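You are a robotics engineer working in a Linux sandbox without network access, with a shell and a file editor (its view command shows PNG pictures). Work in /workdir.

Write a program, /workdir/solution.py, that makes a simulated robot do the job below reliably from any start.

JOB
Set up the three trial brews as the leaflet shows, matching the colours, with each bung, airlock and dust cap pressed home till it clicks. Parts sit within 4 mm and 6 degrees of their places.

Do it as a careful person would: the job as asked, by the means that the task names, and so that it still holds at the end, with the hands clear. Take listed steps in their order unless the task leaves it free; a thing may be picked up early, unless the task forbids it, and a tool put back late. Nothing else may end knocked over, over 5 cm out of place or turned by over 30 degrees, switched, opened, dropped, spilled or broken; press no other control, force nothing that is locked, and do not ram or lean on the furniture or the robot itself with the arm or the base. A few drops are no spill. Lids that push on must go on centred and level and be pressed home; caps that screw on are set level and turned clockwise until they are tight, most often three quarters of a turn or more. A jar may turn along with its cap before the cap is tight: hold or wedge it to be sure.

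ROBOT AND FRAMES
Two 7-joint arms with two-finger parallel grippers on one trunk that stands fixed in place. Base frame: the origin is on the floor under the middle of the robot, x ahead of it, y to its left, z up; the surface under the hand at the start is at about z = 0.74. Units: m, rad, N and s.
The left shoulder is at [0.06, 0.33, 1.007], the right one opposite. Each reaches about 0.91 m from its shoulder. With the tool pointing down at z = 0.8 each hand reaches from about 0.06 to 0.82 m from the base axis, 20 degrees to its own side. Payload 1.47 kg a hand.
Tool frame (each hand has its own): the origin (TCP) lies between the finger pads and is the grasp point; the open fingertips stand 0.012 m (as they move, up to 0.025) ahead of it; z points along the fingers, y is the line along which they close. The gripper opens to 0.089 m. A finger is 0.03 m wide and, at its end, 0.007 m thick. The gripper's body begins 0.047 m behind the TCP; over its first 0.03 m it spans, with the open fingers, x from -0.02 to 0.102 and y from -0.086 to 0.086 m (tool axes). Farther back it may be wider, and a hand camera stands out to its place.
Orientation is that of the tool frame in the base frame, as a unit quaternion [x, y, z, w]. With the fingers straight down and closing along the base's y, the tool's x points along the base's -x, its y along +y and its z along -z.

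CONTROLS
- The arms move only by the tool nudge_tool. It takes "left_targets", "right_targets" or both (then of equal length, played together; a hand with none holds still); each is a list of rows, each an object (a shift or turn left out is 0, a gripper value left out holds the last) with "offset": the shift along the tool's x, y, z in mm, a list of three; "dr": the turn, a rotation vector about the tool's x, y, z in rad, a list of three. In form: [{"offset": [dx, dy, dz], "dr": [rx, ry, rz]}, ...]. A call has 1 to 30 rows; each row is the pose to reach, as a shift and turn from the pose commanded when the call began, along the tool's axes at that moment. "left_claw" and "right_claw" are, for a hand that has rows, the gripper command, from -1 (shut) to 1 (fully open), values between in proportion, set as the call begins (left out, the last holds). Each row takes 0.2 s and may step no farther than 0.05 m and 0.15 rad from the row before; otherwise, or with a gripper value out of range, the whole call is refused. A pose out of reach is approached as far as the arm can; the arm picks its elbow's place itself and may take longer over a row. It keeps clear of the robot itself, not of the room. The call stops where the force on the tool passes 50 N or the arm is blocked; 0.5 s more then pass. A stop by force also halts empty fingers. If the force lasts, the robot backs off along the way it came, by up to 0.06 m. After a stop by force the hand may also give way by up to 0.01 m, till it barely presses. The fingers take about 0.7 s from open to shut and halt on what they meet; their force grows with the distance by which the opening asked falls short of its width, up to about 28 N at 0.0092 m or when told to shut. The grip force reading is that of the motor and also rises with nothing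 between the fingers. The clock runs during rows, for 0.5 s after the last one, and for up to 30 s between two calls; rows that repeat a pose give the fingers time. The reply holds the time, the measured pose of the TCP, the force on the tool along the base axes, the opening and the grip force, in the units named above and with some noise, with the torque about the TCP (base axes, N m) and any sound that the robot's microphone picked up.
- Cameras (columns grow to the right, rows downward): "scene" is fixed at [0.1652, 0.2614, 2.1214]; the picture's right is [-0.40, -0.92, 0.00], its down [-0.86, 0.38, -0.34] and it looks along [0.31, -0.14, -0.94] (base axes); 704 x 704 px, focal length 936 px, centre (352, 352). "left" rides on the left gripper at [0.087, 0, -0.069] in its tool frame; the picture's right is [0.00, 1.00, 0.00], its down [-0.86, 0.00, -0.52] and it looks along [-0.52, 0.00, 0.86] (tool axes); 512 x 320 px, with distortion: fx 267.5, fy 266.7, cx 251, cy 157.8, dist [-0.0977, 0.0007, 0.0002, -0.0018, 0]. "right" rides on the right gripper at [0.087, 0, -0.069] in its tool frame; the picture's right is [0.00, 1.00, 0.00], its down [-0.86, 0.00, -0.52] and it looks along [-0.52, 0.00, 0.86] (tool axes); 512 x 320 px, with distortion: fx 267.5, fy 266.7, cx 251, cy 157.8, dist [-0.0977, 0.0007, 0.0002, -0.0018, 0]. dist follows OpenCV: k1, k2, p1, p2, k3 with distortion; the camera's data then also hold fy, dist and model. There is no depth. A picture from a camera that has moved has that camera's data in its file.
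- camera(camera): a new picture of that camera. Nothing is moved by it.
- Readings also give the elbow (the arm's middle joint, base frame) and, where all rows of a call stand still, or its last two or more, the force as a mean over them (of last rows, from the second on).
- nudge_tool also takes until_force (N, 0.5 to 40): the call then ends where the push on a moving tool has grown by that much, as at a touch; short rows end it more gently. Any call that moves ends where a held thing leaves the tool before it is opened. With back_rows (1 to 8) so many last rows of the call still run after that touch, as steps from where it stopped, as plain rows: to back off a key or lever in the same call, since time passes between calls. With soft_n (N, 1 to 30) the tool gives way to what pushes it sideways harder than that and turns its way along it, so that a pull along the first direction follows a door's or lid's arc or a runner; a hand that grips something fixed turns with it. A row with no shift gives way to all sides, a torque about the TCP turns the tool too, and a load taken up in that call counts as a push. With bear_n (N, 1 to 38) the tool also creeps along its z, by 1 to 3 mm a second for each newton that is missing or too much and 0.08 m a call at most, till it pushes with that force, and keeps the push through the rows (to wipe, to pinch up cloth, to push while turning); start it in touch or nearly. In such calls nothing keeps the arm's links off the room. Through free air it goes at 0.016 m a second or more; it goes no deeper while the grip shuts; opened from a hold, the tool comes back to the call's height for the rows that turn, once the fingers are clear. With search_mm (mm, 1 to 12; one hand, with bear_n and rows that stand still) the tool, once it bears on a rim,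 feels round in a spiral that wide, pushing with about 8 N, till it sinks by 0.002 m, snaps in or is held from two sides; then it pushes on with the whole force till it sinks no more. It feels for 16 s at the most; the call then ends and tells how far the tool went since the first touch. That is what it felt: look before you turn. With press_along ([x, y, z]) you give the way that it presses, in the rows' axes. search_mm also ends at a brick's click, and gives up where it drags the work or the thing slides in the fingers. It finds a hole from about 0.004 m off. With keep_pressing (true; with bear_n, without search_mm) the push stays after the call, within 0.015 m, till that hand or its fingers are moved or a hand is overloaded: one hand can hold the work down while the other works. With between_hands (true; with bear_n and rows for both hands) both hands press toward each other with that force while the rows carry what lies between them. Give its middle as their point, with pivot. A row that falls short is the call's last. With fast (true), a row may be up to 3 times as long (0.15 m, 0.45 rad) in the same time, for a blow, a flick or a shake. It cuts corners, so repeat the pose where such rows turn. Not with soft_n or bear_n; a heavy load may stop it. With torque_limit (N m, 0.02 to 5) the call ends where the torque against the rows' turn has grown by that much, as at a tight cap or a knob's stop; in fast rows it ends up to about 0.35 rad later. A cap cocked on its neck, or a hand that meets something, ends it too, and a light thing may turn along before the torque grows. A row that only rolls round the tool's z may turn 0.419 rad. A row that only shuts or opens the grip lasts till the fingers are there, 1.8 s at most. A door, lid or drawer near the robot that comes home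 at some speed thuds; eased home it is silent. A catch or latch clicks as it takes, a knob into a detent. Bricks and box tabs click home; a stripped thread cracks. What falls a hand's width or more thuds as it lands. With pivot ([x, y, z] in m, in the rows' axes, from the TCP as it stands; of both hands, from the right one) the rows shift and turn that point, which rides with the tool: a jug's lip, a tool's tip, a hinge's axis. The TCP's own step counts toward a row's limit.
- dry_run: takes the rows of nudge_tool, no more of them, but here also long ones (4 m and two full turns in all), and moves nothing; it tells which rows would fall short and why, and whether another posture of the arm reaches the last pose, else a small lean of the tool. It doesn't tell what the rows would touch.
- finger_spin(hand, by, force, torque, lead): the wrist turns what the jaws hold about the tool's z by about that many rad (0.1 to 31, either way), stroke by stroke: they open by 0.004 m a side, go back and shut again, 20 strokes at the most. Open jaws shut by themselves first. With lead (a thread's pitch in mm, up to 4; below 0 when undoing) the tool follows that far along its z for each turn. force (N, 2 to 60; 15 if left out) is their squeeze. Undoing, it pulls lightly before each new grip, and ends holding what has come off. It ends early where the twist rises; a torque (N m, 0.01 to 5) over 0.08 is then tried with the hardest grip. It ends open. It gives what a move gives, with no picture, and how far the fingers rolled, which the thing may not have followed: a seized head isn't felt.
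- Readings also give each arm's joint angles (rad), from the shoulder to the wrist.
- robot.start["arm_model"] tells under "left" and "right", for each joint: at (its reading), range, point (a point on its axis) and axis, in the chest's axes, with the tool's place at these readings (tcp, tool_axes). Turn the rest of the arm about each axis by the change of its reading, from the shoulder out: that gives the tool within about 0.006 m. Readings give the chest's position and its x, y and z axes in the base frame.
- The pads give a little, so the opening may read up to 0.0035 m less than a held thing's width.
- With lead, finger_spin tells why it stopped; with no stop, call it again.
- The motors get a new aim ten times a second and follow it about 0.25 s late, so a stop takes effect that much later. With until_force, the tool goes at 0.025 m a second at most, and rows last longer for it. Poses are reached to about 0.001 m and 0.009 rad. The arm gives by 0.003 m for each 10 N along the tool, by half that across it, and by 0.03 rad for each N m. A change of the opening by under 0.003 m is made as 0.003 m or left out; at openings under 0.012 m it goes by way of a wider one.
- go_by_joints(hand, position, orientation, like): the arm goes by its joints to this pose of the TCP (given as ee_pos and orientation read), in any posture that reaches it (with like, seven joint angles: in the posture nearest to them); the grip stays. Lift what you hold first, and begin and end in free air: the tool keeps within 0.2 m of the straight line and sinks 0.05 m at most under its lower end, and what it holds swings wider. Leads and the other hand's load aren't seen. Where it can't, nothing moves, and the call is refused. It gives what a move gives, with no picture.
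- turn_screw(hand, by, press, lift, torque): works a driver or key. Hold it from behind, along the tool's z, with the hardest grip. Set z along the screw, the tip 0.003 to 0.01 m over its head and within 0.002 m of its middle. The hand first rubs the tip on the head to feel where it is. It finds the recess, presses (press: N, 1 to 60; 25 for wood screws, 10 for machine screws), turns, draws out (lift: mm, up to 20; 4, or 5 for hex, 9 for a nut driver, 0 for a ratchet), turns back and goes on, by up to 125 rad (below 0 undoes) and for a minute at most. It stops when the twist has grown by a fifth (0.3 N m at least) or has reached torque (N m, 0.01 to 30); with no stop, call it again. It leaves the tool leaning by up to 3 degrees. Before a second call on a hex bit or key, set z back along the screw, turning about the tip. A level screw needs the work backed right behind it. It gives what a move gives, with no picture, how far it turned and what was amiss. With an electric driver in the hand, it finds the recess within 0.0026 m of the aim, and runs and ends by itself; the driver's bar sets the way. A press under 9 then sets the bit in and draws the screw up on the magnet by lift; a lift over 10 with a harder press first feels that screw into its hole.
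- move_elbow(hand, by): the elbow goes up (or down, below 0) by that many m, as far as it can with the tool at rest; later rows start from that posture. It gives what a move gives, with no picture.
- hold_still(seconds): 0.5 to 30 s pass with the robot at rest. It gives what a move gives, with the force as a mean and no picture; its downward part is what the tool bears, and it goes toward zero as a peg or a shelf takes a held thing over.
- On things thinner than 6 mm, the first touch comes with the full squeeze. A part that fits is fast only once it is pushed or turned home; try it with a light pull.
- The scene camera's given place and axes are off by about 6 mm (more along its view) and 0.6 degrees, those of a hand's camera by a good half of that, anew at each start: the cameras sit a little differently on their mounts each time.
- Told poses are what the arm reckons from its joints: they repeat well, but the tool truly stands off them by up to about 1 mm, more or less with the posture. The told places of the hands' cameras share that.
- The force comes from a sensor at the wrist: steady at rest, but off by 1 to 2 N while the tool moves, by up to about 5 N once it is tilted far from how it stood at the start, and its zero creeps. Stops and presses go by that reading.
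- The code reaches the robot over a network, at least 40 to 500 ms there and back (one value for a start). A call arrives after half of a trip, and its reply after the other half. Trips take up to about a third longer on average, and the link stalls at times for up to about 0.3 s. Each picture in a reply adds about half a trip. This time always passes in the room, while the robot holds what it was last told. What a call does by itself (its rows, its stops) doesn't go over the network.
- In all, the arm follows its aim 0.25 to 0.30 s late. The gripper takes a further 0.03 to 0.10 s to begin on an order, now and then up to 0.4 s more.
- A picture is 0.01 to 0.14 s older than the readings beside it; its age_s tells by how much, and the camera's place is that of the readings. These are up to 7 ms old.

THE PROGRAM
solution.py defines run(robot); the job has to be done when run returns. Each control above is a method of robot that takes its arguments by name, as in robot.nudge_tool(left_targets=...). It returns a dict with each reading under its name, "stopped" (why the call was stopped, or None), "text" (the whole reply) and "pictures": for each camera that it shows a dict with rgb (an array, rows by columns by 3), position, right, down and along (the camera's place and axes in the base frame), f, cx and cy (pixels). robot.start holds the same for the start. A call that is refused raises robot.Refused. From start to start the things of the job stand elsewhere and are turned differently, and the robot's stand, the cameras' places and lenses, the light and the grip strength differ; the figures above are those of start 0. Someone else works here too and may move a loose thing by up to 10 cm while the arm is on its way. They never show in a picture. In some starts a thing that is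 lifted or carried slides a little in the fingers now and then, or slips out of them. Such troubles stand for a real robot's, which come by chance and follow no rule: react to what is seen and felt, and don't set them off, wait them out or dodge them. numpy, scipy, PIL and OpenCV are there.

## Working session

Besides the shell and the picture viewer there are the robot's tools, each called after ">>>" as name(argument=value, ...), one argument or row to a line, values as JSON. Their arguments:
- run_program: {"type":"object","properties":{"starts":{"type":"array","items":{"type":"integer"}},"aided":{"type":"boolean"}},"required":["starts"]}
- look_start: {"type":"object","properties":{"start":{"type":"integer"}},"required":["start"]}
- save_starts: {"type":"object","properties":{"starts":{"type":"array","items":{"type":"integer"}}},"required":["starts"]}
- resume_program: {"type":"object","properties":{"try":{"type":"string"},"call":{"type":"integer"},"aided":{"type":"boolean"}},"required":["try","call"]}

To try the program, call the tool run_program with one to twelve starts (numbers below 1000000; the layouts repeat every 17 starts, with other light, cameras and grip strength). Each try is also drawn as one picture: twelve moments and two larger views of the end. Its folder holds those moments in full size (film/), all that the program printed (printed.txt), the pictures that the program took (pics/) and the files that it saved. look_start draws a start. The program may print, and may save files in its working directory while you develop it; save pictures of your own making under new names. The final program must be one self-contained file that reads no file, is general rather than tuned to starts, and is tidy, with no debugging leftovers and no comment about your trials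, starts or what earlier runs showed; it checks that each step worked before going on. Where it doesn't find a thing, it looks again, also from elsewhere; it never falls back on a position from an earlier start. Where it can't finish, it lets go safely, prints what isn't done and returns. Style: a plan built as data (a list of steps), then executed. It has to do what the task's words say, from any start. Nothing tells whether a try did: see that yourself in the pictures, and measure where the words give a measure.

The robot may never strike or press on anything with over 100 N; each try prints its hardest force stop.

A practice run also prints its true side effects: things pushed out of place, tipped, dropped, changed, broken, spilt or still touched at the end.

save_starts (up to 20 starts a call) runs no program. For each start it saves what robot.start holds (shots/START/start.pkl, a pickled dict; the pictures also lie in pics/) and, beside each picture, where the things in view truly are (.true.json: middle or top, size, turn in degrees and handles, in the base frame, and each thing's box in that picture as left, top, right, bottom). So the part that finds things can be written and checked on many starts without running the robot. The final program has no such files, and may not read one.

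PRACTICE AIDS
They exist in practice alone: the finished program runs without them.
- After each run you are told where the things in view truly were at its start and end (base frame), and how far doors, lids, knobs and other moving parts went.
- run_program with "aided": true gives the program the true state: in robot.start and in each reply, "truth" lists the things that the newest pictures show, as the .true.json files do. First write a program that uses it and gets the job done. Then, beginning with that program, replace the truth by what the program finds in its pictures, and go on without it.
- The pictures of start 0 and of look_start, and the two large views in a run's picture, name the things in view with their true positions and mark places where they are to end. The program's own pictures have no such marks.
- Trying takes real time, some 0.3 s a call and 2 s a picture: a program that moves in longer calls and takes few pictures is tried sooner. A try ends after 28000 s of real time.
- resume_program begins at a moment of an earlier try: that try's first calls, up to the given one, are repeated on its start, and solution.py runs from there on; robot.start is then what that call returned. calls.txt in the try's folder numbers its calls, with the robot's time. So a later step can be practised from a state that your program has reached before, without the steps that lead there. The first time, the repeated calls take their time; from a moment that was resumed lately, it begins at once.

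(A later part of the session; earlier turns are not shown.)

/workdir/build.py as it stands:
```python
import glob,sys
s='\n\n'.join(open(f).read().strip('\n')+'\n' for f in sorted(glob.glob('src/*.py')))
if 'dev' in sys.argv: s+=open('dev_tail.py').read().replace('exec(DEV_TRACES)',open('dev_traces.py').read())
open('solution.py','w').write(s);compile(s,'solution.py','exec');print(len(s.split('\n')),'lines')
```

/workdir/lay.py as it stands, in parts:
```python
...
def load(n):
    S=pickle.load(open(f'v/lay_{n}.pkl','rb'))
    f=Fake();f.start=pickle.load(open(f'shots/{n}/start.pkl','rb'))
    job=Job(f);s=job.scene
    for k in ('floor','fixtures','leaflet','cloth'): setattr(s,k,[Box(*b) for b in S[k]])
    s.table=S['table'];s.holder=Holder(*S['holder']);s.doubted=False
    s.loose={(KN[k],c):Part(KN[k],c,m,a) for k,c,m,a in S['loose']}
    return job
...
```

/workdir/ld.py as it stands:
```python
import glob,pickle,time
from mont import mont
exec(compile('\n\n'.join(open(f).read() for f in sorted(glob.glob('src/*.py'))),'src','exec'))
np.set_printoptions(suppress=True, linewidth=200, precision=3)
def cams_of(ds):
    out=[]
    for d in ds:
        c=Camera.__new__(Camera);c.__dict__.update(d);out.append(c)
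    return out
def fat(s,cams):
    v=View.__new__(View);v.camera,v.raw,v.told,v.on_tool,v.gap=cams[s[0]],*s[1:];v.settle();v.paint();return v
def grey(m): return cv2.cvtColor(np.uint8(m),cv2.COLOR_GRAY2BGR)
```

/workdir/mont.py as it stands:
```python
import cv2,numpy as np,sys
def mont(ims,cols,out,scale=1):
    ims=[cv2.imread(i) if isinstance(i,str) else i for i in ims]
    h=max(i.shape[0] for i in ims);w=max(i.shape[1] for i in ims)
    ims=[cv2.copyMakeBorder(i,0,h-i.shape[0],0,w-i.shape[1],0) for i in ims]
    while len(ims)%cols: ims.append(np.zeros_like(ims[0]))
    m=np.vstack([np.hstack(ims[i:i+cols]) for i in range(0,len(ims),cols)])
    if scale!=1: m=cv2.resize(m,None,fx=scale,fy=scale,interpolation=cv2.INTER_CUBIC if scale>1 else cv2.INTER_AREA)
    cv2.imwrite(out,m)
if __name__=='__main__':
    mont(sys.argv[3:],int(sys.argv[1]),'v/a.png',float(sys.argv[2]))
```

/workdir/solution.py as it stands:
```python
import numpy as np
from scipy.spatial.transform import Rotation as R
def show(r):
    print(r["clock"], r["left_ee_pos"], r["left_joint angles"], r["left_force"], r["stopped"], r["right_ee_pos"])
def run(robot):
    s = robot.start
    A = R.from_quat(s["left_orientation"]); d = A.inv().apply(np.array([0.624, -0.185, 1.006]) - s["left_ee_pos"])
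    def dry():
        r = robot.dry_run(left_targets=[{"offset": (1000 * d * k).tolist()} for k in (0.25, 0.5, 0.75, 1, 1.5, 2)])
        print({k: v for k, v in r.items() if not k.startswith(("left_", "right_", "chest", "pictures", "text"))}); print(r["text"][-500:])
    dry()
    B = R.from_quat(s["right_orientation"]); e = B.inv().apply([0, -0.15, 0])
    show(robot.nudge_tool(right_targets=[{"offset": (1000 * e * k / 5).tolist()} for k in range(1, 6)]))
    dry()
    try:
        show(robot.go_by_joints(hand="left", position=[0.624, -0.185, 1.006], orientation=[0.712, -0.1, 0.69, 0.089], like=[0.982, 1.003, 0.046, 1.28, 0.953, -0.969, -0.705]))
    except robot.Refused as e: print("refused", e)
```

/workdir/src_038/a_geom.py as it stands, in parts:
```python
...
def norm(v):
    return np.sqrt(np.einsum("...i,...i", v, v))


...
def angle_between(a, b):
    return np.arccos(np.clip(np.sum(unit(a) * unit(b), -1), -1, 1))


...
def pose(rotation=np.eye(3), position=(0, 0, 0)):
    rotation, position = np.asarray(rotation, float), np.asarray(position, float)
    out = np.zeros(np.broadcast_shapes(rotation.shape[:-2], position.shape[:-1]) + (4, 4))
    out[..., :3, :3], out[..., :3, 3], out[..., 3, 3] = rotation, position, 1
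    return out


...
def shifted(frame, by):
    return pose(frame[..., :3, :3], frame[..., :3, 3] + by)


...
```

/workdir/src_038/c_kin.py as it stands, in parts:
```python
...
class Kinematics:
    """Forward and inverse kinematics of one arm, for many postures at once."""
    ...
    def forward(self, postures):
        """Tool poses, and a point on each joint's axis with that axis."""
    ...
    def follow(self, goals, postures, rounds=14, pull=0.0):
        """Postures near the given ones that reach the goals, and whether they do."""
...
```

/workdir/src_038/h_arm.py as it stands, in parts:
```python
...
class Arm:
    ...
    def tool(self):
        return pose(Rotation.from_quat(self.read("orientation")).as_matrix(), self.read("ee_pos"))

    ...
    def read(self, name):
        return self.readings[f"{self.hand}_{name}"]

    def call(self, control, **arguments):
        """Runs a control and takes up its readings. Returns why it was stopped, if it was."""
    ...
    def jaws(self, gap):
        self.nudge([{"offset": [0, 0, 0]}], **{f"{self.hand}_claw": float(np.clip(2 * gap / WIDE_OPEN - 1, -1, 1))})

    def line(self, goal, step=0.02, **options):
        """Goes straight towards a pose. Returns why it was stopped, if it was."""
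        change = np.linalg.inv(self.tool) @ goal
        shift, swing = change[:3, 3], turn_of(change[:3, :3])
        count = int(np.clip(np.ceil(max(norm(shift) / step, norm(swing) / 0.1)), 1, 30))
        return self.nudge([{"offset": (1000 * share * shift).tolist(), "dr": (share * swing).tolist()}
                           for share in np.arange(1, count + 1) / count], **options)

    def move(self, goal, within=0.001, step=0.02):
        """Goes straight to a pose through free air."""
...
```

```bash
cd /workdir && cat > q32.py <<'E'
exec(open('ld.py').read())
import collections
rows,refs=pickle.load(open('gbj.pkl','rb'))
print(collections.Counter(r[0][5:-8] for r in refs).most_common())
print(sum(r[6]<10 for r in refs))
seen=set();u=[]
for r in refs:
    k=(r[0],tuple(r[3].round(1)),tuple(r[4].round(1)))
    if k not in seen: seen.add(k);u.append(r)
print(len(u))
for r in u[::max(1,len(u)//70)]: print(r[0][5:-8],r[1],r[2],r[3].round(2),r[4].round(2),r[6])
E
python3 q32.py
```

```text
[('016_start2', 340), ('020_start12', 37), ('026_start29', 36), ('016_start0', 28), ('037_start182', 18), ('029_start114', 16), ('016_start10', 8), ('016_start5', 8), ('027_start34', 7), ('015_start9', 6), ('026_start18', 6), ('027_start48', 5), ('019_start2', 4), ('023_start14', 4), ('020_start15', 3), ('023_start8', 3), ('024_start0', 3), ('027_start42', 3), ('029_start108', 3), ('029_start116', 3), ('030_start121', 3), ('030_start127', 3), ('023_start26', 2), ('023_start3', 2), ('023_start32', 2), ('026_start19', 2), ('026_start22', 2), ('026_start24', 2), ('026_start27', 2), ('026_start33', 2), ('027_start47', 2), ('037_start178', 2), ('019_start3', 1), ('019_start6', 1), ('019_start7', 1), ('019_start8', 1), ('020_start14', 1), ('020_start9', 1), ('024_start5', 1), ('026_start17',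 1), ('026_start23', 1), ('027_start40', 1), ('027_start50', 1), ('029_start112', 1), ('029_start115', 1), ('029_start118', 1), ('030_start119', 1), ('030_start120', 1), ('037_start170', 1)]
0
236
015_start9 422 right [0.22 0.48 0.   1.28 0.35 1.31 1.72] [ 0.59  0.51  0.01  1.21 -0.22  1.14 -2.47] 27.8
015_start9 423 right [0.21 0.5  0.   1.1  0.34 1.46 1.76] [ 0.44  0.64  0.01  1.07 -0.01  1.43 -1.65] 27.4
016_start0 58 left [-0.09 -0.16  0.06  2.69 -1.18  0.4  -1.83] [ 0.08  0.49  0.09  2.19 -0.53 -0.61  0.22] 27.8
016_start0 58 left [-0.09 -0.16  0.06  2.69 -1.18  0.4  -1.83] [ 0.04  0.05 -0.02  2.8  -0.53 -0.8   0.17] 27.8
016_start0 58 left [-0.09 -0.16  0.06  2.69 -1.18  0.4  -1.83] [ 0.44  0.24 -0.    2.57  0.32 -0.73 -0.12] 27.8
016_start0 68 left [ 0.48  0.09 -0.04  2.09 -1.74  0.31  1.94] [ 1.    0.56  0.02  2.19 -0.03 -0.66 -0.  ] 27.8
016_start0 80 left [ 0.21  0.1  -0.13  2.05 -0.09  0.08  0.37] [ 0.07  0.22 -0.03  2.48  0.7  -0.68 -0.31] 28.2
016_start0 422 right [ 0.33  0.02  0.03  2.4  -0.34  0.85 -0.97] [-0.    0.65 -0.02  2.05 -0.95 -1.03  0.38] 28.0
016_start0 422 right [ 0.33  0.02  0.03  2.4  -0.34  0.85 -0.97] [ 0.38 -0.02 -0.03  2.42 -0.71 -0.67  0.47] 28.0
016_start0 422 right [ 0.33  0.02  0.03  2.4  -0.34  0.85 -0.97] [-0.08  0.5  -0.02  2.17 -1.04 -1.04  0.43] 28.0
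016_start0 423 right [ 0.33 -0.08  0.04  2.34 -0.3   1.   -1.03] [ 0.38  0.08  0.    2.48 -0.56 -0.79  0.31] 28.5
016_start10 326 right [ 0.15 -0.09 -0.07  2.54  0.38  0.72  1.36] [ 0.32 -0.16  0.05  2.48  0.2  -0.5  -0.15] 27.7
016_start10 327 right [ 0.34 -0.34 -0.04  2.6  -0.11  0.6   1.55] [ 0.84 -0.24  0.08  2.78  0.87 -0.86 -0.45] 27.6
016_start10 328 right [ 0.33 -0.42 -0.04  2.51 -0.09  0.77  1.53] [-0.12  0.1   0.01  2.92 -0.38 -1.2   0.05] 27.7
016_start2 122 right [-0.11  0.08 -0.1   2.48 -2.21 -0.64  1.1 ] [-0.13  0.24  0.13  1.98 -0.82  0.51  0.86] 28.1
016_start2 122 right [-0.11  0.08 -0.1   2.48 -2.21 -0.64  1.1 ] [-0.15  0.27  0.13  1.94 -0.83  0.53  0.85] 28.1
016_start2 122 right [-0.11  0.08 -0.1   2.48 -2.21 -0.64  1.1 ] [-0.14  0.28  0.12  1.99 -0.84  0.48  0.81] 28.1
016_start2 122 right [-0.11  0.08 -0.1   2.48 -2.21 -0.64  1.1 ] [-0.14  0.37  0.16  1.9  -0.87  0.46  0.85] 28.1
016_start2 122 right [-0.11  0.08 -0.1   2.48 -2.21 -0.64  1.1 ] [-0.   -0.38 -0.08  2.36 -1.12  0.55  0.58] 28.1
016_start5 347 right [ 0.1  -0.22  0.04  2.53  0.24  0.37  0.63] [ 0.6   0.09  0.    2.72  0.44 -0.74 -0.16] 28.3
016_start5 348 right [ 0.09 -0.29  0.12  2.54  0.09  0.28  0.61] [ 0.44  0.16  0.    2.62  0.25 -0.69 -0.1 ] 27.7
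019_start2 133 right [-0.1   0.08 -0.1   2.48 -2.2  -0.63  1.09] [-0.12  0.31  0.14  1.99 -0.83  0.44  0.82] 27.8
019_start2 438 right [ 0.36  0.89 -0.01  1.13 -0.11  0.89  0.44] [0.16 0.76 0.1  1.31 1.35 1.2  1.14] 27.7
019_start7 329 right [ 0.55 -0.5   0.15  2.83  0.32  0.23  0.86] [ 1.1   0.18 -0.02  2.56  0.41 -0.67 -0.18] 27.7
020_start12 66 left [ 0.14 -0.13 -0.09  2.19 -2.32 -0.35 -0.04] [ 0.8  -0.14 -0.08  2.2  -1.94  0.38  0.73] 28.2
020_start12 70 left [ 1.57 -0.15  0.12  2.23 -1.3   1.44  1.83] [ 2.   -0.15  0.02  2.23 -1.11  1.83  2.2 ] 28.4
020_start12 76 left [ 1.61 -0.15  0.2   2.24 -1.23  1.58  1.98] [ 1.93  0.53 -0.04  2.   -1.15  1.53  2.56] 27.4
020_start12 78 left [ 1.66  0.37  0.23  2.05 -1.21  1.61  2.43] [ 1.93  0.53 -0.04  2.   -1.15  1.53  2.56] 27.6
020_start12 82 left [ 1.4   0.54  0.6   2.02 -1.19  1.88  2.68] [ 1.84  0.37  0.15  2.07 -0.91  1.8   2.63] 27.7
020_start12 83 left [ 0.96  0.81  1.22  2.01 -1.23  2.31  2.88] [ 1.24  0.72  0.89  2.05 -1.07  2.18  2.86] 27.9
020_start12 87 left [ 0.99  0.97  1.24  2.01 -1.23  2.44  2.95] [ 1.52  0.62  0.57  2.09 -0.91  2.04  2.84] 28.0
020_start12 93 left [ 0.98  1.13  1.3   2.   -1.24  2.57  3.06] [ 2.08  0.42 -0.09  2.17 -0.59  1.76  2.8 ] 27.8
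020_start12 99 left [ 0.98  1.13  1.3   2.   -1.24  2.57  3.06] [ 1.94  0.47  0.07  2.15 -0.67  1.83  2.81] 27.9
020_start12 107 left [ 0.98  1.13  1.3   2.   -1.24  2.57  3.06] [ 1.01  1.02  1.24  2.01 -1.19  2.5   3.  ] 27.3
020_start14 89 right [ 0.12 -0.14 -0.05  2.66  0.96  0.52  1.34] [ 0.89  0.27 -0.04  2.21  0.12 -0.4  -0.07] 28.2
020_start15 468 right [ 0.43  0.05 -0.12  2.46 -1.92 -0.06 -0.2 ] [ 0.84  0.01 -0.01  2.35 -1.6   0.67 -0.99] 28.3
023_start14 90 right [ 0.3  -0.02  0.15  2.67  0.67 -0.04  0.89] [ 0.73  0.11  0.11  2.68  0.36 -0.59  0.45] 28.1
023_start26 439 right [ 0.42 -0.13  0.04  2.35 -0.3   0.89 -0.61] [ 1.01  0.25 -0.02  2.5   0.95 -0.79 -0.37] 27.1
023_start3 361 right [ 0.2  -0.04  0.11  2.52  0.28  0.04  0.61] [ 0.55 -0.02  0.01  2.55  0.05 -0.67 -0.03] 28.2
023_start8 64 left [ 0.66  0.05 -0.22  2.53  1.92 -0.44  1.47] [ 1.    0.15 -0.33  2.19  0.5   0.4   1.99] 28.3
024_start0 64 right [-0.2   0.46 -0.25  1.62 -2.12 -1.02 -1.74] [ 0.57  0.57 -0.17  1.69 -1.83  0.03  0.32] 27.6
024_start5 65 right [-0.05  0.04  0.05  2.32  2.13  0.    1.  ] [ 0.4   0.39 -0.02  1.89  0.76  1.02  1.67] 28.2
026_start18 99 left [-0.7   0.11 -0.02  2.14 -1.65 -1.24  0.93] [ 0.09  0.48 -0.07  1.7  -1.31  0.3   1.59] 27.6
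026_start18 170 left [ 0.78 -0.27  0.01  2.2   1.99 -0.67 -1.66] [ 0.37  0.31  0.05  1.69  1.46  0.4  -1.88] 27.6
026_start19 440 right [ 0.37  0.89 -0.02  1.14 -0.11  0.88  0.44] [0.15 0.77 0.1  1.33 1.4  1.22 1.1 ] 28.2
026_start23 63 left [-0.68 -0.01  0.16  2.56 -2.05 -0.39  1.42] [-0.15 -0.24  0.21  2.51 -1.26  0.36  0.53] 28.2
026_start27 471 right [ 0.13 -0.09 -0.09  2.53  0.39  0.72  1.33] [-0.01  0.37  0.02  2.63 -0.27 -1.15  0.03] 27.8
026_start29 64 left [ 0.17 -0.1  -0.09  2.24 -2.3  -0.34  0.04] [ 0.83 -0.07 -0.07  2.29 -1.88  0.37  0.88] 28.0
026_start29 68 left [ 1.44 -0.02  0.34  2.35 -1.22  1.42  2.09] [ 2.07  0.    0.05  2.38 -1.    1.77  2.5 ] 28.1
026_start29 71 left [ 1.45 -0.02  0.36  2.36 -1.2   1.46  2.14] [ 1.91 -0.01  0.04  2.37 -1.11  1.6   2.3 ] 28.0
026_start29 80 left [ 1.45 -0.02  0.36  2.36 -1.2   1.46  2.14] [ 1.94  0.57 -0.04  1.98 -1.15  1.56  2.58] 27.9
026_start29 86 left [ 1.45 -0.02  0.36  2.36 -1.2   1.46  2.14] [ 1.82  0.42  0.06  2.07 -1.16  1.53  2.47] 27.8
026_start29 94 left [ 1.45 -0.02  0.36  2.36 -1.2   1.46  2.14] [ 1.62  0.11  0.24  2.3  -1.04  1.54  2.31] 28.2
026_start29 108 left [ 1.45 -0.02  0.36  2.36 -1.2   1.46  2.14] [ 1.74  0.11  0.16  2.38 -0.98  1.62  2.47] 27.2
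026_start29 125 left [ 1.75  0.35  0.    2.34 -1.44  1.46  2.7 ] [ 2.1  -0.07  0.02  2.82 -0.86  1.67  2.84] 27.6
026_start29 128 left [ 1.78  0.27  0.04  2.44 -1.33  1.5   2.72] [ 1.93  0.14  0.01  2.58 -1.15  1.56  2.77] 28.0
027_start34 121 left [-0.04 -0.16  0.01  2.69 -1.17  0.41 -1.85] [ 0.06  0.38  0.08  2.28 -0.47 -0.59  0.21] 27.6
027_start34 124 left [ 0.03  0.11  0.02  2.49 -0.81 -0.09 -0.83] [ 0.06  0.38  0.08  2.28 -0.47 -0.59  0.21] 27.4
027_start34 330 right [ 0.31  0.24 -0.    1.09  0.41  1.66  0.26] [0.05 1.11 0.16 0.91 1.49 1.4  1.13] 28.0
027_start42 122 left [ 0.6   0.05 -0.16  2.54  1.87 -0.43  1.51] [ 0.77  0.1  -0.22  2.37  1.17 -0.02  1.76] 27.7
027_start47 310 right [ 0.23  0.48 -0.05  1.77 -0.46  0.77 -0.92] [ 0.74  0.12 -0.01  2.6  -0.07 -0.89  0.03] 27.8
027_start48 468 left [ 0.08 -0.04  0.01  2.48  0.39  0.71  1.36] [ 1.19 -0.06  0.03  2.72  1.51 -0.89 -0.23] 27.5
027_start50 200 right [-0.74 -0.06 -0.08  2.69 -2.13 -0.82  0.94] [-0.4  -0.06 -0.04  2.49 -1.08  0.3   0.44] 27.9
029_start108 209 left [ 0.78  0.02 -0.22  2.19 -1.4   0.11  1.82] [-0.29 -0.12 -0.14  2.21 -2.12 -1.45  1.04] 27.8
029_start114 68 left [ 1.34 -0.17  0.03  2.23 -1.51  1.1   1.45] [ 2.01 -0.18  0.03  2.24 -1.11  1.83  2.18] 27.6
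029_start114 72 left [ 1.67 -0.19  0.14  2.25 -1.23  1.57  1.94] [ 2.01 -0.18  0.03  2.24 -1.11  1.83  2.18] 27.9
029_start114 75 left [ 1.67 -0.19  0.14  2.25 -1.23  1.57  1.94] [ 1.74 -0.02  0.1   2.19 -1.21  1.56  2.09] 27.7
029_start114 81 left [ 1.67 -0.18  0.14  2.25 -1.23  1.57  1.95] [ 1.87  0.32  0.01  2.09 -1.17  1.54  2.4 ] 27.9
029_start114 92 left [ 1.28 -1.35 -0.04  2.58 -0.37  1.24  0.36] [ 0.92 -1.58  0.01  2.7   0.09  1.1  -0.06] 27.6
029_start116 481 left [ 0.02 -0.05  0.04  2.49  0.4   0.72  1.33] [ 1.24 -0.09  0.11  2.69  1.29 -1.08 -0.54] 27.8
029_start118 219 right [-0.74 -0.05 -0.09  2.67 -2.16 -0.84  0.95] [-0.4  -0.06 -0.05  2.49 -1.1   0.3   0.45] 27.5
030_start121 181 left [ 0.89 -0.5  -0.08  2.4  -1.19  0.77  1.51] [ 0.49  0.38  0.    2.44 -0.04 -0.72  0.01] 28.0
030_start127 121 left [ 0.58  0.06 -0.15  2.53  1.87 -0.43  1.51] [ 1.48  0.55 -0.2   1.97  0.96 -0.46 -0.52] 27.9
037_start170 159 left [-0.62  0.16  0.06  2.62  0.2  -0.37  2.16] [ 0.04  0.03 -0.01  2.24 -0.44 -0.4   0.91] 28.2
037_start182 128 left [ 0.64 -0.38  0.27  2.68  1.38 -0.3   0.94] [ 1.1  -0.26  0.2   2.56  0.58  0.41  1.44] 26.5
037_start182 131 left [ 1.51 -0.15  0.18  2.44 -0.21  1.1   1.92] [ 1.69 -0.11  0.1   2.4  -0.41  1.28  2.05] 26.0
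037_start182 135 left [ 2.04 -0.11 -0.24  2.4  -0.44  1.3   2.08] [ 1.93 -0.05  0.07  2.34 -0.81  1.63  2.3 ] 26.7
037_start182 141 left [ 2.04 -0.11 -0.24  2.4  -0.44  1.3   2.08] [ 2.01  0.05 -0.19  2.29 -0.62  1.36  2.2 ] 26.2
037_start182 157 left [ 1.45 -0.98  0.19  2.47 -0.43  1.41  1.19] [ 0.67 -1.62 -0.01  2.84  0.31  1.13 -0.24] 26.2
```

```bash
cd /workdir; python3 build.py >/dev/null && cat >> solution.py <<'E'


def run(robot):
    np.set_printoptions(suppress=True, precision=2, linewidth=200)
    readings = dict(robot.start)
    readings["pictures"] = dict(left=robot.camera(camera="left")["pictures"]["left"], right=robot.camera(camera="right")["pictures"]["right"])
    arm, right = Arm(robot, readings, "left"), Arm(robot, readings, "right")
    right.line(shifted(right.tool, np.array([0, -0.15, 0])))
    d = np.array([0.624, -0.185, 1.006]) - arm.tool[:3, 3]
    def attempt(label, shift):
        home, q0 = arm.tool, arm.posture
        goal = shifted(home, shift)
        q = arm.kinematics.follow(goal[None], [q0])[0][0]
        try:
            arm.call("go_by_joints", hand="left", position=goal[:3, 3].tolist(), like=q.tolist(), orientation=Rotation.from_matrix(goal[:3, :3]).as_quat().tolist())
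            print(label, shift, "dev", np.abs(arm.posture - q).max().round(2), q)
            arm.move(home)
        except NoWay:
            print(label, shift, "REFUSED", q)
    for up in (0.0, 0.15):
        arm.move(shifted(arm.tool, up * UP))
        for k in (0.25, 0.5, 0.75, 1):
            attempt(f"up {up} share {k}", k * d)
        attempt("x", np.array([0.11, 0, 0])); attempt("-x", np.array([-0.08, 0, 0])); attempt("-y", np.array([0, -0.11, 0])); attempt("z", np.array([0, 0, 0.1]))
E
```

```text
(no output)
```

>>> resume_program(
  try="038_start209",
  call=412,
)

```text
start 209: the program ran to its end; ended at 630 s after 41 calls; force stops 0; side effects: brew red lock is still touched; picture: runs/043_start209/film.png
truly, at the start (base frame, m): bottle holder middle [0.617, -0.102, 0.76], turned 103.0 degrees; trial bottle middle [0.599, 0.279, 0.817], turned 8.0 degrees; trial bottle middle [0.578, 0.115, 0.817], turned -165.0 degrees; trial bottle middle [0.473, 0.238, 0.817], turned 174.0 degrees; bored bung middle [0.473, -0.487, 0.764], turned -119.0 degrees; airlock middle [0.723, -0.335, 0.755], turned -3.0 degrees; dust cap middle [0.571, -0.395, 0.756], turned -91.0 degrees; bored bung middle [0.468, -0.313, 0.764], turned 36.0 degrees; airlock middle [0.651, -0.397, 0.788], turned -91.0 degrees; dust cap middle [0.538, -0.483, 0.756], turned -134.0 degrees; bored bung middle [0.514, -0.378, 0.764], turned 149.0 degrees; airlock middle [0.646, -0.538, 0.755], turned -84.0 degrees; dust cap middle [0.575, -0.291, 0.756], turned 97.0 degrees; bottle board middle [0.545, 0.191, 0.745], turned -97.0 degrees; gingham napkin middle [0.576, -0.718, 0.761], its own corners [[0.541, -0.667, 0.74], [0.487, -0.739, 0.74], [0.686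, -0.816, 0.74], [0.647, -0.649, 0.74]], 32% lying open
truly, at the end (base frame, m): bottle holder middle [0.617, -0.101, 0.76], turned 103.0 degrees; trial bottle middle [0.638, -0.189, 0.821], turned 6.0 degrees; trial bottle middle [0.618, -0.1, 0.821], turned 164.0 degrees; bored bung middle [0.638, -0.189, 0.89], turned -59.0 degrees; airlock middle [0.569, -0.105, 1.144], turned 32.0 degrees; dust cap middle [0.571, -0.395, 0.756], turned -91.0 degrees; bored bung middle [0.618, -0.1, 0.889], turned 51.0 degrees; airlock middle [0.651, -0.397, 0.788], turned -91.0 degrees; dust cap middle [0.538, -0.483, 0.756], turned -134.0 degrees; airlock middle [0.598, -0.013, 0.919], turned 54.0 degrees; dust cap middle [0.575, -0.291, 0.756], turned 97.0 degrees
up 0.0 share 0.25 [ 0.02 -0.02  0.  ] dev 0.0 [ 1.01  0.75 -0.01  1.8   0.85 -1.12 -0.43]
up 0.0 share 0.5 [ 0.03 -0.04  0.  ] dev 0.0 [ 1.02  0.82 -0.02  1.66  0.88 -1.07 -0.49]
up 0.0 share 0.75 [ 0.05 -0.07  0.  ] dev 0.0 [ 1.03  0.91 -0.03  1.48  0.93 -1.01 -0.56]
up 0.0 share 1 [ 0.07 -0.09  0.  ] REFUSED [ 1.04  1.01 -0.05  1.27  1.01 -0.94 -0.67]
x [0.11 0.   0.  ] dev 0.01 [ 0.89  0.85 -0.08  1.61  0.72 -0.96 -0.38]
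-x [-0.08  0.    0.  ] dev 0.01 [ 1.16  0.6   0.01  2.11  0.96 -1.29 -0.36]
-y [ 0.   -0.11  0.  ] REFUSED [ 1.17  0.97 -0.05  1.36  1.09 -1.04 -0.68]
z [0.  0.  0.1] dev 0.01 [ 1.08  0.47 -0.06  1.91  0.95 -1.01 -0.57]
up 0.15 share 0.25 [ 0.02 -0.02  0.  ] dev 0.0 [ 1.08  0.49 -0.06  1.69  1.08 -0.91 -0.79]
up 0.15 share 0.5 [ 0.03 -0.04  0.  ] dev 0.0 [ 1.08  0.58 -0.07  1.53  1.13 -0.87 -0.86]
up 0.15 share 0.75 [ 0.05 -0.07  0.  ] dev 0.01 [ 1.08  0.7  -0.08  1.32  1.22 -0.82 -0.98]
up 0.15 share 1 [ 0.07 -0.09  0.  ] dev 0.03 [ 1.08  0.85 -0.08  1.03  1.36 -0.78 -1.17]
x [0.11 0.   0.  ] dev 0.01 [ 0.95  0.61 -0.13  1.51  0.96 -0.73 -0.71]
-x [-0.08  0.    0.  ] dev 0.01 [ 1.18  0.3   0.03  1.98  1.14 -1.09 -0.76]
-y [ 0.   -0.11  0.  ] dev 0.01 [ 1.17  0.78 -0.02  1.15  1.33 -0.92 -1.13]
z [0.  0.  0.1] dev 0.02 [ 1.1   0.34 -0.04  1.56  1.31 -0.84 -1.15]
```

```bash
cd /workdir && cat > q33.py <<'E'
exec(open('ld.py').read())
rows,refs=pickle.load(open('gbj.pkl','rb'))
s0=pickle.load(open('runs/039_start209/start.pkl','rb'))
chest=pose(np.array(s0["chest axes"]).T, s0["chest position"])
K={h:Kinematics(s0['arm_model'][h],chest) for h in HANDS}
def feats(h,q0,q1):
    qs=np.linspace(q0,q1,21);T,P,A=K[h].forward(qs);p=T[:,:3,3]
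    g=T[:,2,:3]  # up in the tool frame
    lin=np.linspace(p[0],p[-1],21)
    tilt0=angle_between(g,g[0]);tilt1=angle_between(g,g[-1])
    return dict(stray=norm(p-lin).max(),sink=p[[0,-1],2].min()-p[:,2].min(),tilt=tilt0.max(),ends=tilt0[-1],over=(np.minimum(tilt0,tilt1)).max(),extra=tilt0.max()-tilt0[-1],p0=p[0],p1=p[-1],z=T[-1,:3,2],elbow=P[-1,3],wrist=P[-1,5],minwz=P[:,5,2].min())
seen=set()
for r in sorted(refs,key=lambda r:np.abs(r[3]-r[4]).max()):
    k=(r[0],tuple(r[4].round(1)))
    if k in seen or r[0][5:8]<'019': continue
    seen.add(k);f=feats(r[2],r[3],r[4])
    if len(seen)%3==0: print(r[0][5:-8],r[2][0],round(np.abs(r[3]-r[4]).max(),1),' '.join(f'{k} {np.round(v,2)}' for k,v in f.items() if k not in('ends','over','minwz')))
E
python3 q33.py
```

```text
026_start29 l 0.1 stray 0.0 sink 0.0 tilt 0.02 extra 0.0 p0 [ 0.22 -0.09  0.88] p1 [ 0.2  -0.04  0.89] z [ 0.98 -0.05 -0.17] elbow [0.03 0.21 1.28] wrist [-0.03  0.01  1.  ]
026_start29 l 0.2 stray 0.0 sink 0.0 tilt 0.07 extra 0.0 p0 [ 0.19 -0.07  0.98] p1 [ 0.17 -0.05  0.94] z [ 0.92  0.1  -0.38] elbow [0.04 0.25 1.29] wrist [-0.04 -0.02  1.09]
037_start182 l 0.2 stray 0.0 sink 0.0 tilt 0.24 extra 0.0 p0 [0.08 0.01 0.9 ] p1 [ 0.11 -0.02  0.9 ] z [ 0.66  0.25 -0.71] elbow [0.04 0.27 1.3 ] wrist [-0.03 -0.03  1.11]
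037_start182 l 0.2 stray 0.0 sink 0.0 tilt 0.25 extra 0.0 p0 [ 0.06 -0.01  0.88] p1 [0.08 0.01 0.9 ] z [ 0.47  0.26 -0.85] elbow [0.05 0.31 1.3 ] wrist [-0.01  0.01  1.14]
020_start12 l 0.3 stray 0.0 sink 0.0 tilt 0.06 extra 0.0 p0 [ 0.15 -0.14  0.93] p1 [ 0.14 -0.14  0.88] z [ 0.97  0.01 -0.25] elbow [-0.01  0.15  1.23] wrist [-0.08 -0.1   1.  ]
037_start182 l 0.3 stray 0.0 sink 0.0 tilt 0.26 extra 0.0 p0 [0.08 0.01 0.9 ] p1 [0.1  0.01 0.92] z [ 0.69  0.24 -0.69] elbow [0.05 0.3  1.3 ] wrist [-0.05  0.01  1.14]
020_start12 l 0.3 stray 0.0 sink 0.0 tilt 0.15 extra 0.0 p0 [ 0.12 -0.05  0.92] p1 [ 0.1  -0.02  0.89] z [ 0.95  0.28 -0.15] elbow [0.09 0.11 1.21] wrist [-0.13 -0.07  1.  ]
037_start182 l 0.3 stray 0.0 sink 0.0 tilt 0.46 extra 0.0 p0 [0.08 0.01 0.9 ] p1 [ 0.13 -0.06  0.89] z [ 0.8   0.2  -0.56] elbow [0.02 0.22 1.28] wrist [-0.05 -0.06  1.08]
037_start182 l 0.4 stray 0.01 sink 0.0 tilt 0.54 extra 0.0 p0 [0.08 0.01 0.9 ] p1 [ 0.11 -0.    0.97] z [ 0.86  0.15 -0.48] elbow [0.04 0.3  1.3 ] wrist [-0.08  0.01  1.14]
026_start29 l 0.4 stray 0.0 sink 0.0 tilt 0.14 extra 0.0 p0 [ 0.19 -0.07  0.98] p1 [ 0.15 -0.13  0.89] z [ 0.96  0.01 -0.29] elbow [0.02 0.17 1.25] wrist [-0.07 -0.09  1.03]
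020_start12 l 0.5 stray 0.0 sink 0.0 tilt 0.02 extra 0.02 p0 [ 0.1  -0.02  0.89] p1 [ 0.1  -0.02  0.94] z [ 0.94  0.29 -0.16] elbow [0.11 0.13 1.22] wrist [-0.13 -0.07  1.05]
029_start114 l 0.5 stray 0.01 sink 0.0 tilt 0.1 extra 0.0 p0 [ 0.19 -0.08  1.1 ] p1 [ 0.15 -0.13  0.94] z [ 0.96 -0.02 -0.29] elbow [0.02 0.19 1.27] wrist [-0.07 -0.08  1.07]
037_start182 l 0.5 stray 0.01 sink 0.0 tilt 0.66 extra 0.0 p0 [0.08 0.01 0.9 ] p1 [ 0.14 -0.1   0.89] z [ 0.91  0.13 -0.4 ] elbow [0.01 0.18 1.26] wrist [-0.07 -0.09  1.04]
027_start34 l 0.5 stray 0.0 sink 0.0 tilt 0.57 extra 0.0 p0 [0.56 0.23 0.87] p1 [0.62 0.18 0.9 ] z [ 0.67 -0.28 -0.68] elbow [0.18 0.32 1.28] wrist [0.42 0.3  1.02]
037_start178 l 0.6 stray 0.02 sink 0.0 tilt 0.26 extra 0.0 p0 [0.46 0.38 0.85] p1 [0.55 0.48 0.97] z [ 0.64  0.37 -0.67] elbow [0.07 0.33 1.3 ] wrist [0.36 0.46 1.13]
026_start29 l 0.6 stray 0.01 sink 0.0 tilt 0.02 extra 0.02 p0 [ 0.22 -0.09  0.88] p1 [0.17 0.14 0.91] z [ 0.98  0.15 -0.16] elbow [0.04 0.3  1.3 ] wrist [-0.06  0.13  1.02]
019_start2 r 0.6 stray 0.02 sink 0.0 tilt 0.13 extra 0.0 p0 [ 0.62 -0.28  0.9 ] p1 [ 0.68 -0.34  0.91] z [ 0.49 -0.27 -0.83] elbow [ 0.2  -0.34  1.27] wrist [ 0.51 -0.33  1.1 ]
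020_start12 l 0.7 stray 0.01 sink 0.0 tilt 0.19 extra 0.0 p0 [ 0.12 -0.05  0.92] p1 [0.1  0.01 0.87] z [ 0.93  0.34 -0.1 ] elbow [0.04 0.12 1.22] wrist [-0.13 -0.06  0.97]
019_start2 r 0.7 stray 0.02 sink 0.0 tilt 0.33 extra 0.0 p0 [ 0.4  -0.23  0.85] p1 [ 0.62 -0.28  0.9 ] z [ 0.66  0.04 -0.75] elbow [ 0.17 -0.34  1.28] wrist [ 0.45 -0.37  1.08]
027_start42 l 0.7 stray 0.02 sink 0.0 tilt 0.17 extra 0.0 p0 [0.46 0.32 0.85] p1 [0.55 0.12 0.9 ] z [ 0.55 -0.3  -0.78] elbow [0.13 0.28 1.29] wrist [0.36 0.14 1.07]
027_start34 l 0.7 stray 0.03 sink 0.0 tilt 0.04 extra 0.04 p0 [0.66 0.16 0.88] p1 [0.64 0.07 1.12] z [ 0.82 -0.27 -0.5 ] elbow [0.11 0.31 1.3 ] wrist [0.43 0.2  1.2 ]
023_start32 r 0.8 stray 0.03 sink 0.0 tilt 0.05 extra 0.0 p0 [ 0.58 -0.24  0.88] p1 [ 0.67 -0.31  0.91] z [ 0.52 -0.26 -0.81] elbow [ 0.19 -0.33  1.27] wrist [ 0.49 -0.3   1.09]
027_start48 l 0.8 stray 0.03 sink 0.0 tilt 0.72 extra 0.0 p0 [0.46 0.25 0.85] p1 [0.48 0.11 0.89] z [ 0.52 -0.3  -0.8 ] elbow [0.09 0.31 1.3 ] wrist [0.29 0.15 1.06]
026_start29 l 0.8 stray 0.03 sink 0.0 tilt 0.69 extra 0.0 p0 [0.52 0.18 0.99] p1 [ 0.48 -0.04  1.01] z [ 0.82 -0.31 -0.48] elbow [0.08 0.31 1.3 ] wrist [0.32 0.09 1.16]
026_start18 l 0.9 stray 0.02 sink 0.0 tilt 0.79 extra 0.0 p0 [0.6  0.33 0.89] p1 [0.58 0.33 0.89] z [ 0.75 -0.43 -0.5 ] elbow [0.21 0.4  1.25] wrist [0.37 0.48 0.95]
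020_start15 r 0.9 stray 0.02 sink 0.01 tilt 0.96 extra 0.0 p0 [ 0.32 -0.23  0.85] p1 [ 0.46 -0.11  0.85] z [ 0.53  0.23 -0.81] elbow [ 0.12 -0.31  1.3 ] wrist [ 0.38 -0.23  1.07]
019_start6 l 0.9 stray 0.04 sink 0.0 tilt 0.73 extra 0.0 p0 [0.44 0.38 0.85] p1 [0.55 0.32 0.97] z [ 0.67  0.33 -0.67] elbow [0.04 0.32 1.3 ] wrist [0.35 0.3  1.14]
026_start27 r 0.9 stray 0.03 sink 0.01 tilt 0.85 extra 0.0 p0 [ 0.44 -0.27  0.85] p1 [ 0.57 -0.33  0.86] z [ 0.59 -0.   -0.8 ] elbow [ 0.15 -0.33  1.29] wrist [ 0.36 -0.32  1.01]
030_start127 l 1.0 stray 0.03 sink 0.0 tilt 1.04 extra 0.0 p0 [0.53 0.05 0.9 ] p1 [ 0.38 -0.26  0.93] z [ 0.6  -0.6  -0.53] elbow [0.09 0.14 1.23] wrist [ 0.18 -0.11  1.  ]
027_start34 l 1.0 stray 0.01 sink 0.0 tilt 1.13 extra 0.0 p0 [0.56 0.23 0.87] p1 [0.66 0.16 0.93] z [ 0.78 -0.37 -0.5 ] elbow [0.22 0.32 1.26] wrist [0.44 0.28 0.99]
020_start12 l 1.1 stray 0.03 sink 0.01 tilt 0.18 extra 0.14 p0 [ 0.1  -0.02  0.89] p1 [0.1  0.03 0.87] z [ 0.9   0.42 -0.13] elbow [0.   0.15 1.24] wrist [-0.12 -0.05  0.98]
027_start34 r 1.1 stray 0.05 sink 0.0 tilt 1.62 extra 0.0 p0 [ 0.55 -0.07  1.22] p1 [ 0.75 -0.01  0.98] z [-0.  1.  0.] elbow [ 0.34 -0.31  1.09] wrist [ 0.68 -0.25  1.01]
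029_start118 r 1.1 stray 0.06 sink 0.01 tilt 0.7 extra 0.0 p0 [ 0.35 -0.36  0.89] p1 [ 0.5  -0.54  0.9 ] z [ 0.36 -0.46 -0.81] elbow [ 0.09 -0.35  1.3 ] wrist [ 0.35 -0.47  1.1 ]
037_start170 l 1.2 stray 0.06 sink 0.0 tilt 1.41 extra 0.0 p0 [0.47 0.63 0.86] p1 [0.68 0.24 1.12] z [ 0.92 -0.19 -0.33] elbow [0.12 0.33 1.3 ] wrist [0.43 0.32 1.14]
024_start5 r 1.4 stray 0.11 sink 0.0 tilt 0.4 extra 0.0 p0 [ 0.57 -0.4   0.91] p1 [ 0.52 -0.02  0.87] z [-0.22  0.54 -0.81] elbow [ 0.21 -0.27  1.26] wrist [ 0.5  -0.15  1.09]
023_start8 l 1.4 stray 0.08 sink 0.0 tilt 0.18 extra 0.06 p0 [0.46 0.32 0.86] p1 [ 0.5  -0.03  0.91] z [ 0.25 -0.38 -0.89] elbow [0.13 0.26 1.29] wrist [0.37 0.08 1.11]
023_start8 l 1.4 stray 0.08 sink 0.0 tilt 0.16 extra 0.16 p0 [0.61 0.11 1.13] p1 [0.68 0.1  0.89] z [ 0.84 -0.22 -0.5 ] elbow [0.24 0.25 1.23] wrist [0.44 0.16 0.95]
019_start2 r 1.5 stray 0.06 sink 0.0 tilt 1.52 extra 0.0 p0 [ 0.75 -0.09  0.85] p1 [0.69 0.02 0.99] z [-0.    0.96 -0.29] elbow [ 0.3  -0.29  1.18] wrist [ 0.62 -0.2   1.09]
026_start19 r 1.5 stray 0.06 sink 0.01 tilt 1.58 extra 0.0 p0 [ 0.75 -0.09  0.85] p1 [0.69 0.02 0.98] z [-0.    0.97 -0.24] elbow [ 0.3  -0.29  1.18] wrist [ 0.62 -0.21  1.08]
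026_start18 l 1.6 stray 0.06 sink 0.0 tilt 0.33 extra 0.0 p0 [0.67 0.17 1.04] p1 [0.52 0.4  1.12] z [ 0.78 -0.56 -0.26] elbow [0.12 0.38 1.29] wrist [0.36 0.59 1.14]
029_start115 r 1.7 stray 0.07 sink 0.0 tilt 1.57 extra 0.0 p0 [ 0.67 -0.27  0.86] p1 [ 0.59 -0.07  1.02] z [ 0.68  0.68 -0.26] elbow [ 0.19 -0.31  1.27] wrist [ 0.43 -0.27  1.02]
030_start120 r 1.8 stray 0.09 sink 0.01 tilt 1.58 extra 0.0 p0 [ 0.68 -0.23  0.86] p1 [0.7  0.04 1.06] z [-0.  1.  0.] elbow [ 0.3  -0.29  1.17] wrist [ 0.63 -0.2   1.1 ]
026_start27 r 1.9 stray 0.09 sink 0.01 tilt 1.56 extra 0.0 p0 [ 0.44 -0.27  0.85] p1 [ 0.59 -0.26  0.94] z [ 0.93  0.25 -0.27] elbow [ 0.21 -0.33  1.26] wrist [ 0.34 -0.33  0.93]
024_start0 r 2.1 stray 0.04 sink 0.0 tilt 1.07 extra 0.0 p0 [ 0.61 -0.34  0.99] p1 [0.67 0.01 0.9 ] z [ 0.75  0.24 -0.61] elbow [ 0.23 -0.23  1.23] wrist [ 0.53 -0.11  1.07]
```

```bash
cd /workdir && python3 build.py >/dev/null && cat >> solution.py <<'E'


def run(robot):
    np.set_printoptions(suppress=True, precision=2, linewidth=200)
    readings = dict(robot.start)
    readings["pictures"] = dict(left=robot.camera(camera="left")["pictures"]["left"], right=robot.camera(camera="right")["pictures"]["right"])
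    arm, right = Arm(robot, readings, "left"), Arm(robot, readings, "right")
    right.line(shifted(right.tool, np.array([0, -0.15, 0])))
    home0, qh = arm.tool, arm.posture
    def go(goal, q):
        arm.call("go_by_joints", hand="left", position=goal[:3, 3].tolist(), like=q.tolist(), orientation=Rotation.from_matrix(goal[:3, :3]).as_quat().tolist())
    def attempt(label, shift):
        home, q0 = arm.tool, arm.posture
        goal = shifted(home, np.array(shift, float))
        q = arm.kinematics.follow(goal[None], [q0])[0][0]
        try:
            go(goal, q)
            print(label, home[:3, 3], "->", goal[:3, 3], "dev", np.abs(arm.posture - q).max().round(2), q)
            arm.move(home)
        except NoWay:
            print(label, home[:3, 3], "->", goal[:3, 3], "REFUSED", q)
    for s in ((0, -0.07, 0), (0, -0.09, 0), (0, -0.11, 0), (0, -0.11, 0.04), (0, -0.11, 0.08), (-0.08, -0.11, 0), (-0.08, -0.11, -0.05), (0, -0.15, 0.05)):
        attempt("held", s)
    arm.move(shifted(home0, np.array([0, -0.08, 0])))
    print("after nudge", arm.posture)
    for s in ((0, -0.03, 0), (0.05, -0.03, 0), (0, -0.06, 0)):
        attempt("held", s)
    arm.move(shifted(home0, np.array([0, -0.11, 0])))
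    for s in ((0, 0.11, 0), (0, 0, 0.05)):
        attempt("held", s)
    arm.move(shifted(home0, np.array([-0.1, 0, 0])))
    arm.jaws(0.06)
    arm.move(home0)
    for s in ((0, -0.11, 0), (0.069, -0.087, 0)):
        attempt("empty", s)
E
```

```text
(no output)
```

>>> resume_program(
  try="038_start209",
  call=412,
)

```text
start 209: the program ran to its end; ended at 647 s after 46 calls; force stops 0; side effects: none; picture: runs/044_start209/film.png
truly, at the start (base frame, m): bottle holder middle [0.617, -0.102, 0.76], turned 103.0 degrees; trial bottle middle [0.599, 0.279, 0.817], turned 8.0 degrees; trial bottle middle [0.578, 0.115, 0.817], turned -165.0 degrees; trial bottle middle [0.473, 0.238, 0.817], turned 174.0 degrees; bored bung middle [0.473, -0.487, 0.764], turned -119.0 degrees; airlock middle [0.723, -0.335, 0.755], turned -3.0 degrees; dust cap middle [0.571, -0.395, 0.756], turned -91.0 degrees; bored bung middle [0.468, -0.313, 0.764], turned 36.0 degrees; airlock middle [0.651, -0.397, 0.788], turned -91.0 degrees; dust cap middle [0.538, -0.483, 0.756], turned -134.0 degrees; bored bung middle [0.514, -0.378, 0.764], turned 149.0 degrees; airlock middle [0.646, -0.538, 0.755], turned -84.0 degrees; dust cap middle [0.575, -0.291, 0.756], turned 97.0 degrees; bottle board middle [0.545, 0.191, 0.745], turned -97.0 degrees; gingham napkin middle [0.576, -0.718, 0.761], its own corners [[0.541, -0.667, 0.74], [0.487, -0.739, 0.74], [0.686, -0.816, 0.74], [0.647, -0.649, 0.74]], 32% lying open
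truly, at the end (base frame, m): bottle holder middle [0.617, -0.101, 0.76], turned 103.0 degrees; trial bottle middle [0.638, -0.189, 0.821], turned 6.0 degrees; trial bottle middle [0.618, -0.1, 0.821], turned 164.0 degrees; trial bottle middle [0.597, -0.014, 0.821], turned 172.0 degrees; bored bung middle [0.638, -0.189, 0.89], turned -59.0 degrees; airlock middle [0.467, -0.1, 0.776], turned 11.0 degrees; dust cap middle [0.571, -0.395, 0.756], turned -91.0 degrees; bored bung middle [0.618, -0.1, 0.889], turned 51.0 degrees; airlock middle [0.651, -0.397, 0.788], turned -91.0 degrees; dust cap middle [0.538, -0.483, 0.756], turned -134.0 degrees; airlock middle [0.6, -0.014, 0.92], turned 54.0 degrees; dust cap middle [0.575, -0.291, 0.756], turned 97.0 degrees; bottle board middle [0.544, 0.191, 0.745], turned -97.0 degrees; airlock board middle [0.576, -0.395, 0.756], turned -91.0 degrees; trial brew leaflet middle [0.843, -0.372, 0.873], turned -88.0 degrees
held [ 0.56 -0.1   1.  ] -> [ 0.56 -0.17  1.  ] dev 0.0 [ 1.09  0.85  0.01  1.6   0.97 -1.11 -0.56]
held [ 0.55 -0.1   1.  ] -> [ 0.55 -0.19  1.  ] dev 0.0 [ 1.11  0.9   0.    1.49  1.02 -1.09 -0.62]
held [ 0.56 -0.1   1.  ] -> [ 0.56 -0.21  1.  ] REFUSED [ 1.14  0.97 -0.    1.36  1.07 -1.06 -0.7 ]
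held [ 0.56 -0.1   1.  ] -> [ 0.56 -0.21  1.04] dev 0.01 [ 1.15  0.9  -0.01  1.35  1.12 -1.02 -0.78]
held [ 0.55 -0.1   1.  ] -> [ 0.55 -0.21  1.08] dev 0.02 [ 1.16  0.84 -0.02  1.31  1.18 -0.99 -0.88]
held [ 0.55 -0.1   1.  ] -> [ 0.47 -0.21  1.  ] dev 0.02 [ 1.24  0.87  0.04  1.55  1.13 -1.2  -0.67]
held [ 0.55 -0.1   1.  ] -> [ 0.47 -0.21  0.95] dev 0.01 [ 1.23  0.98  0.04  1.53  1.09 -1.24 -0.58]
held [ 0.55 -0.1   1.  ] -> [ 0.55 -0.25  1.05] dev 0.51 [ 1.19  1.07 -0.03  0.96  1.3  -0.96 -1.03]
after nudge [ 0.79  0.95  0.48  1.5   0.81 -1.28 -0.81]
held [ 0.55 -0.18  1.  ] -> [ 0.55 -0.21  1.  ] dev 0.0 [ 0.87  1.03  0.46  1.3   0.85 -1.24 -0.89]
held [ 0.55 -0.18  1.  ] -> [ 0.6  -0.21  1.  ] dev 0.01 [ 0.86  1.11  0.41  1.12  0.84 -1.12 -0.94]
held [ 0.55 -0.18  1.  ] -> [ 0.55 -0.24  1.  ] dev 0.01 [ 0.95  1.14  0.46  1.06  0.89 -1.19 -1.01]
held [ 0.56 -0.21  1.  ] -> [ 0.56 -0.1   1.  ] dev 0.02 [ 0.7   0.73  0.39  1.91  0.74 -1.3  -0.55]
held [ 0.56 -0.21  1.  ] -> [ 0.56 -0.21  1.05] dev 0.01 [ 0.93  0.91  0.35  1.31  0.96 -1.15 -0.92]
empty [ 0.56 -0.1   1.  ] -> [ 0.56 -0.21  1.  ] dev 1.79 [ 0.96  1.    0.29  1.32  0.94 -1.17 -0.82]
empty [ 0.56 -0.1   1.  ] -> [ 0.62 -0.19  1.  ] dev 0.02 [ 1.62  1.52 -1.39  1.18  2.5  -0.23 -1.03]
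```

```bash
cd /workdir && python3 build.py >/dev/null && cat >> solution.py <<'E'


def run(robot):
    np.set_printoptions(suppress=True, precision=2, linewidth=200)
    readings = dict(robot.start)
    readings["pictures"] = dict(left=robot.camera(camera="left")["pictures"]["left"], right=robot.camera(camera="right")["pictures"]["right"])
    arm, right = Arm(robot, readings, "left"), Arm(robot, readings, "right")
    right.line(shifted(right.tool, np.array([0, -0.15, 0])))
    home0, qh = arm.tool, arm.posture
    def go(q):
        goal = arm.kinematics.forward(q)[0][0]
        try:
            arm.call("go_by_joints", hand="left", position=goal[:3, 3].tolist(), like=q.tolist(), orientation=Rotation.from_matrix(goal[:3, :3]).as_quat().tolist())
            print(goal[:3, 3], "dev", np.abs(arm.posture - q).max().round(2), q, arm.read("elbow"), arm.posture if np.abs(arm.posture - q).max() > 0.1 else "")
            return True
        except NoWay:
            print(goal[:3, 3], "REFUSED", q)
    def at(shift, j3):
        goal = shifted(home0, np.array(shift, float))
        q = arm.kinematics.follow(goal[None], [qh])[0][0]
        for _ in range(30):
            q[2] = j3
            q = arm.kinematics.follow(goal[None], [q], 4)[0][0]
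        return q
    for y in (-0.06, -0.09, -0.10, -0.11, -0.12, -0.13):
        go(at((0, y, 0), 0.0))
    go(at((0, 0, 0), 0.0))
    for j3 in (0.6, 0.45, 0.3, 0.15, 0.0, -0.15, -0.3):
        if go(at((0, -0.11, 0), j3)):
            go(at((0, 0, 0), 0.0))
E
```

```text
(no output)
```

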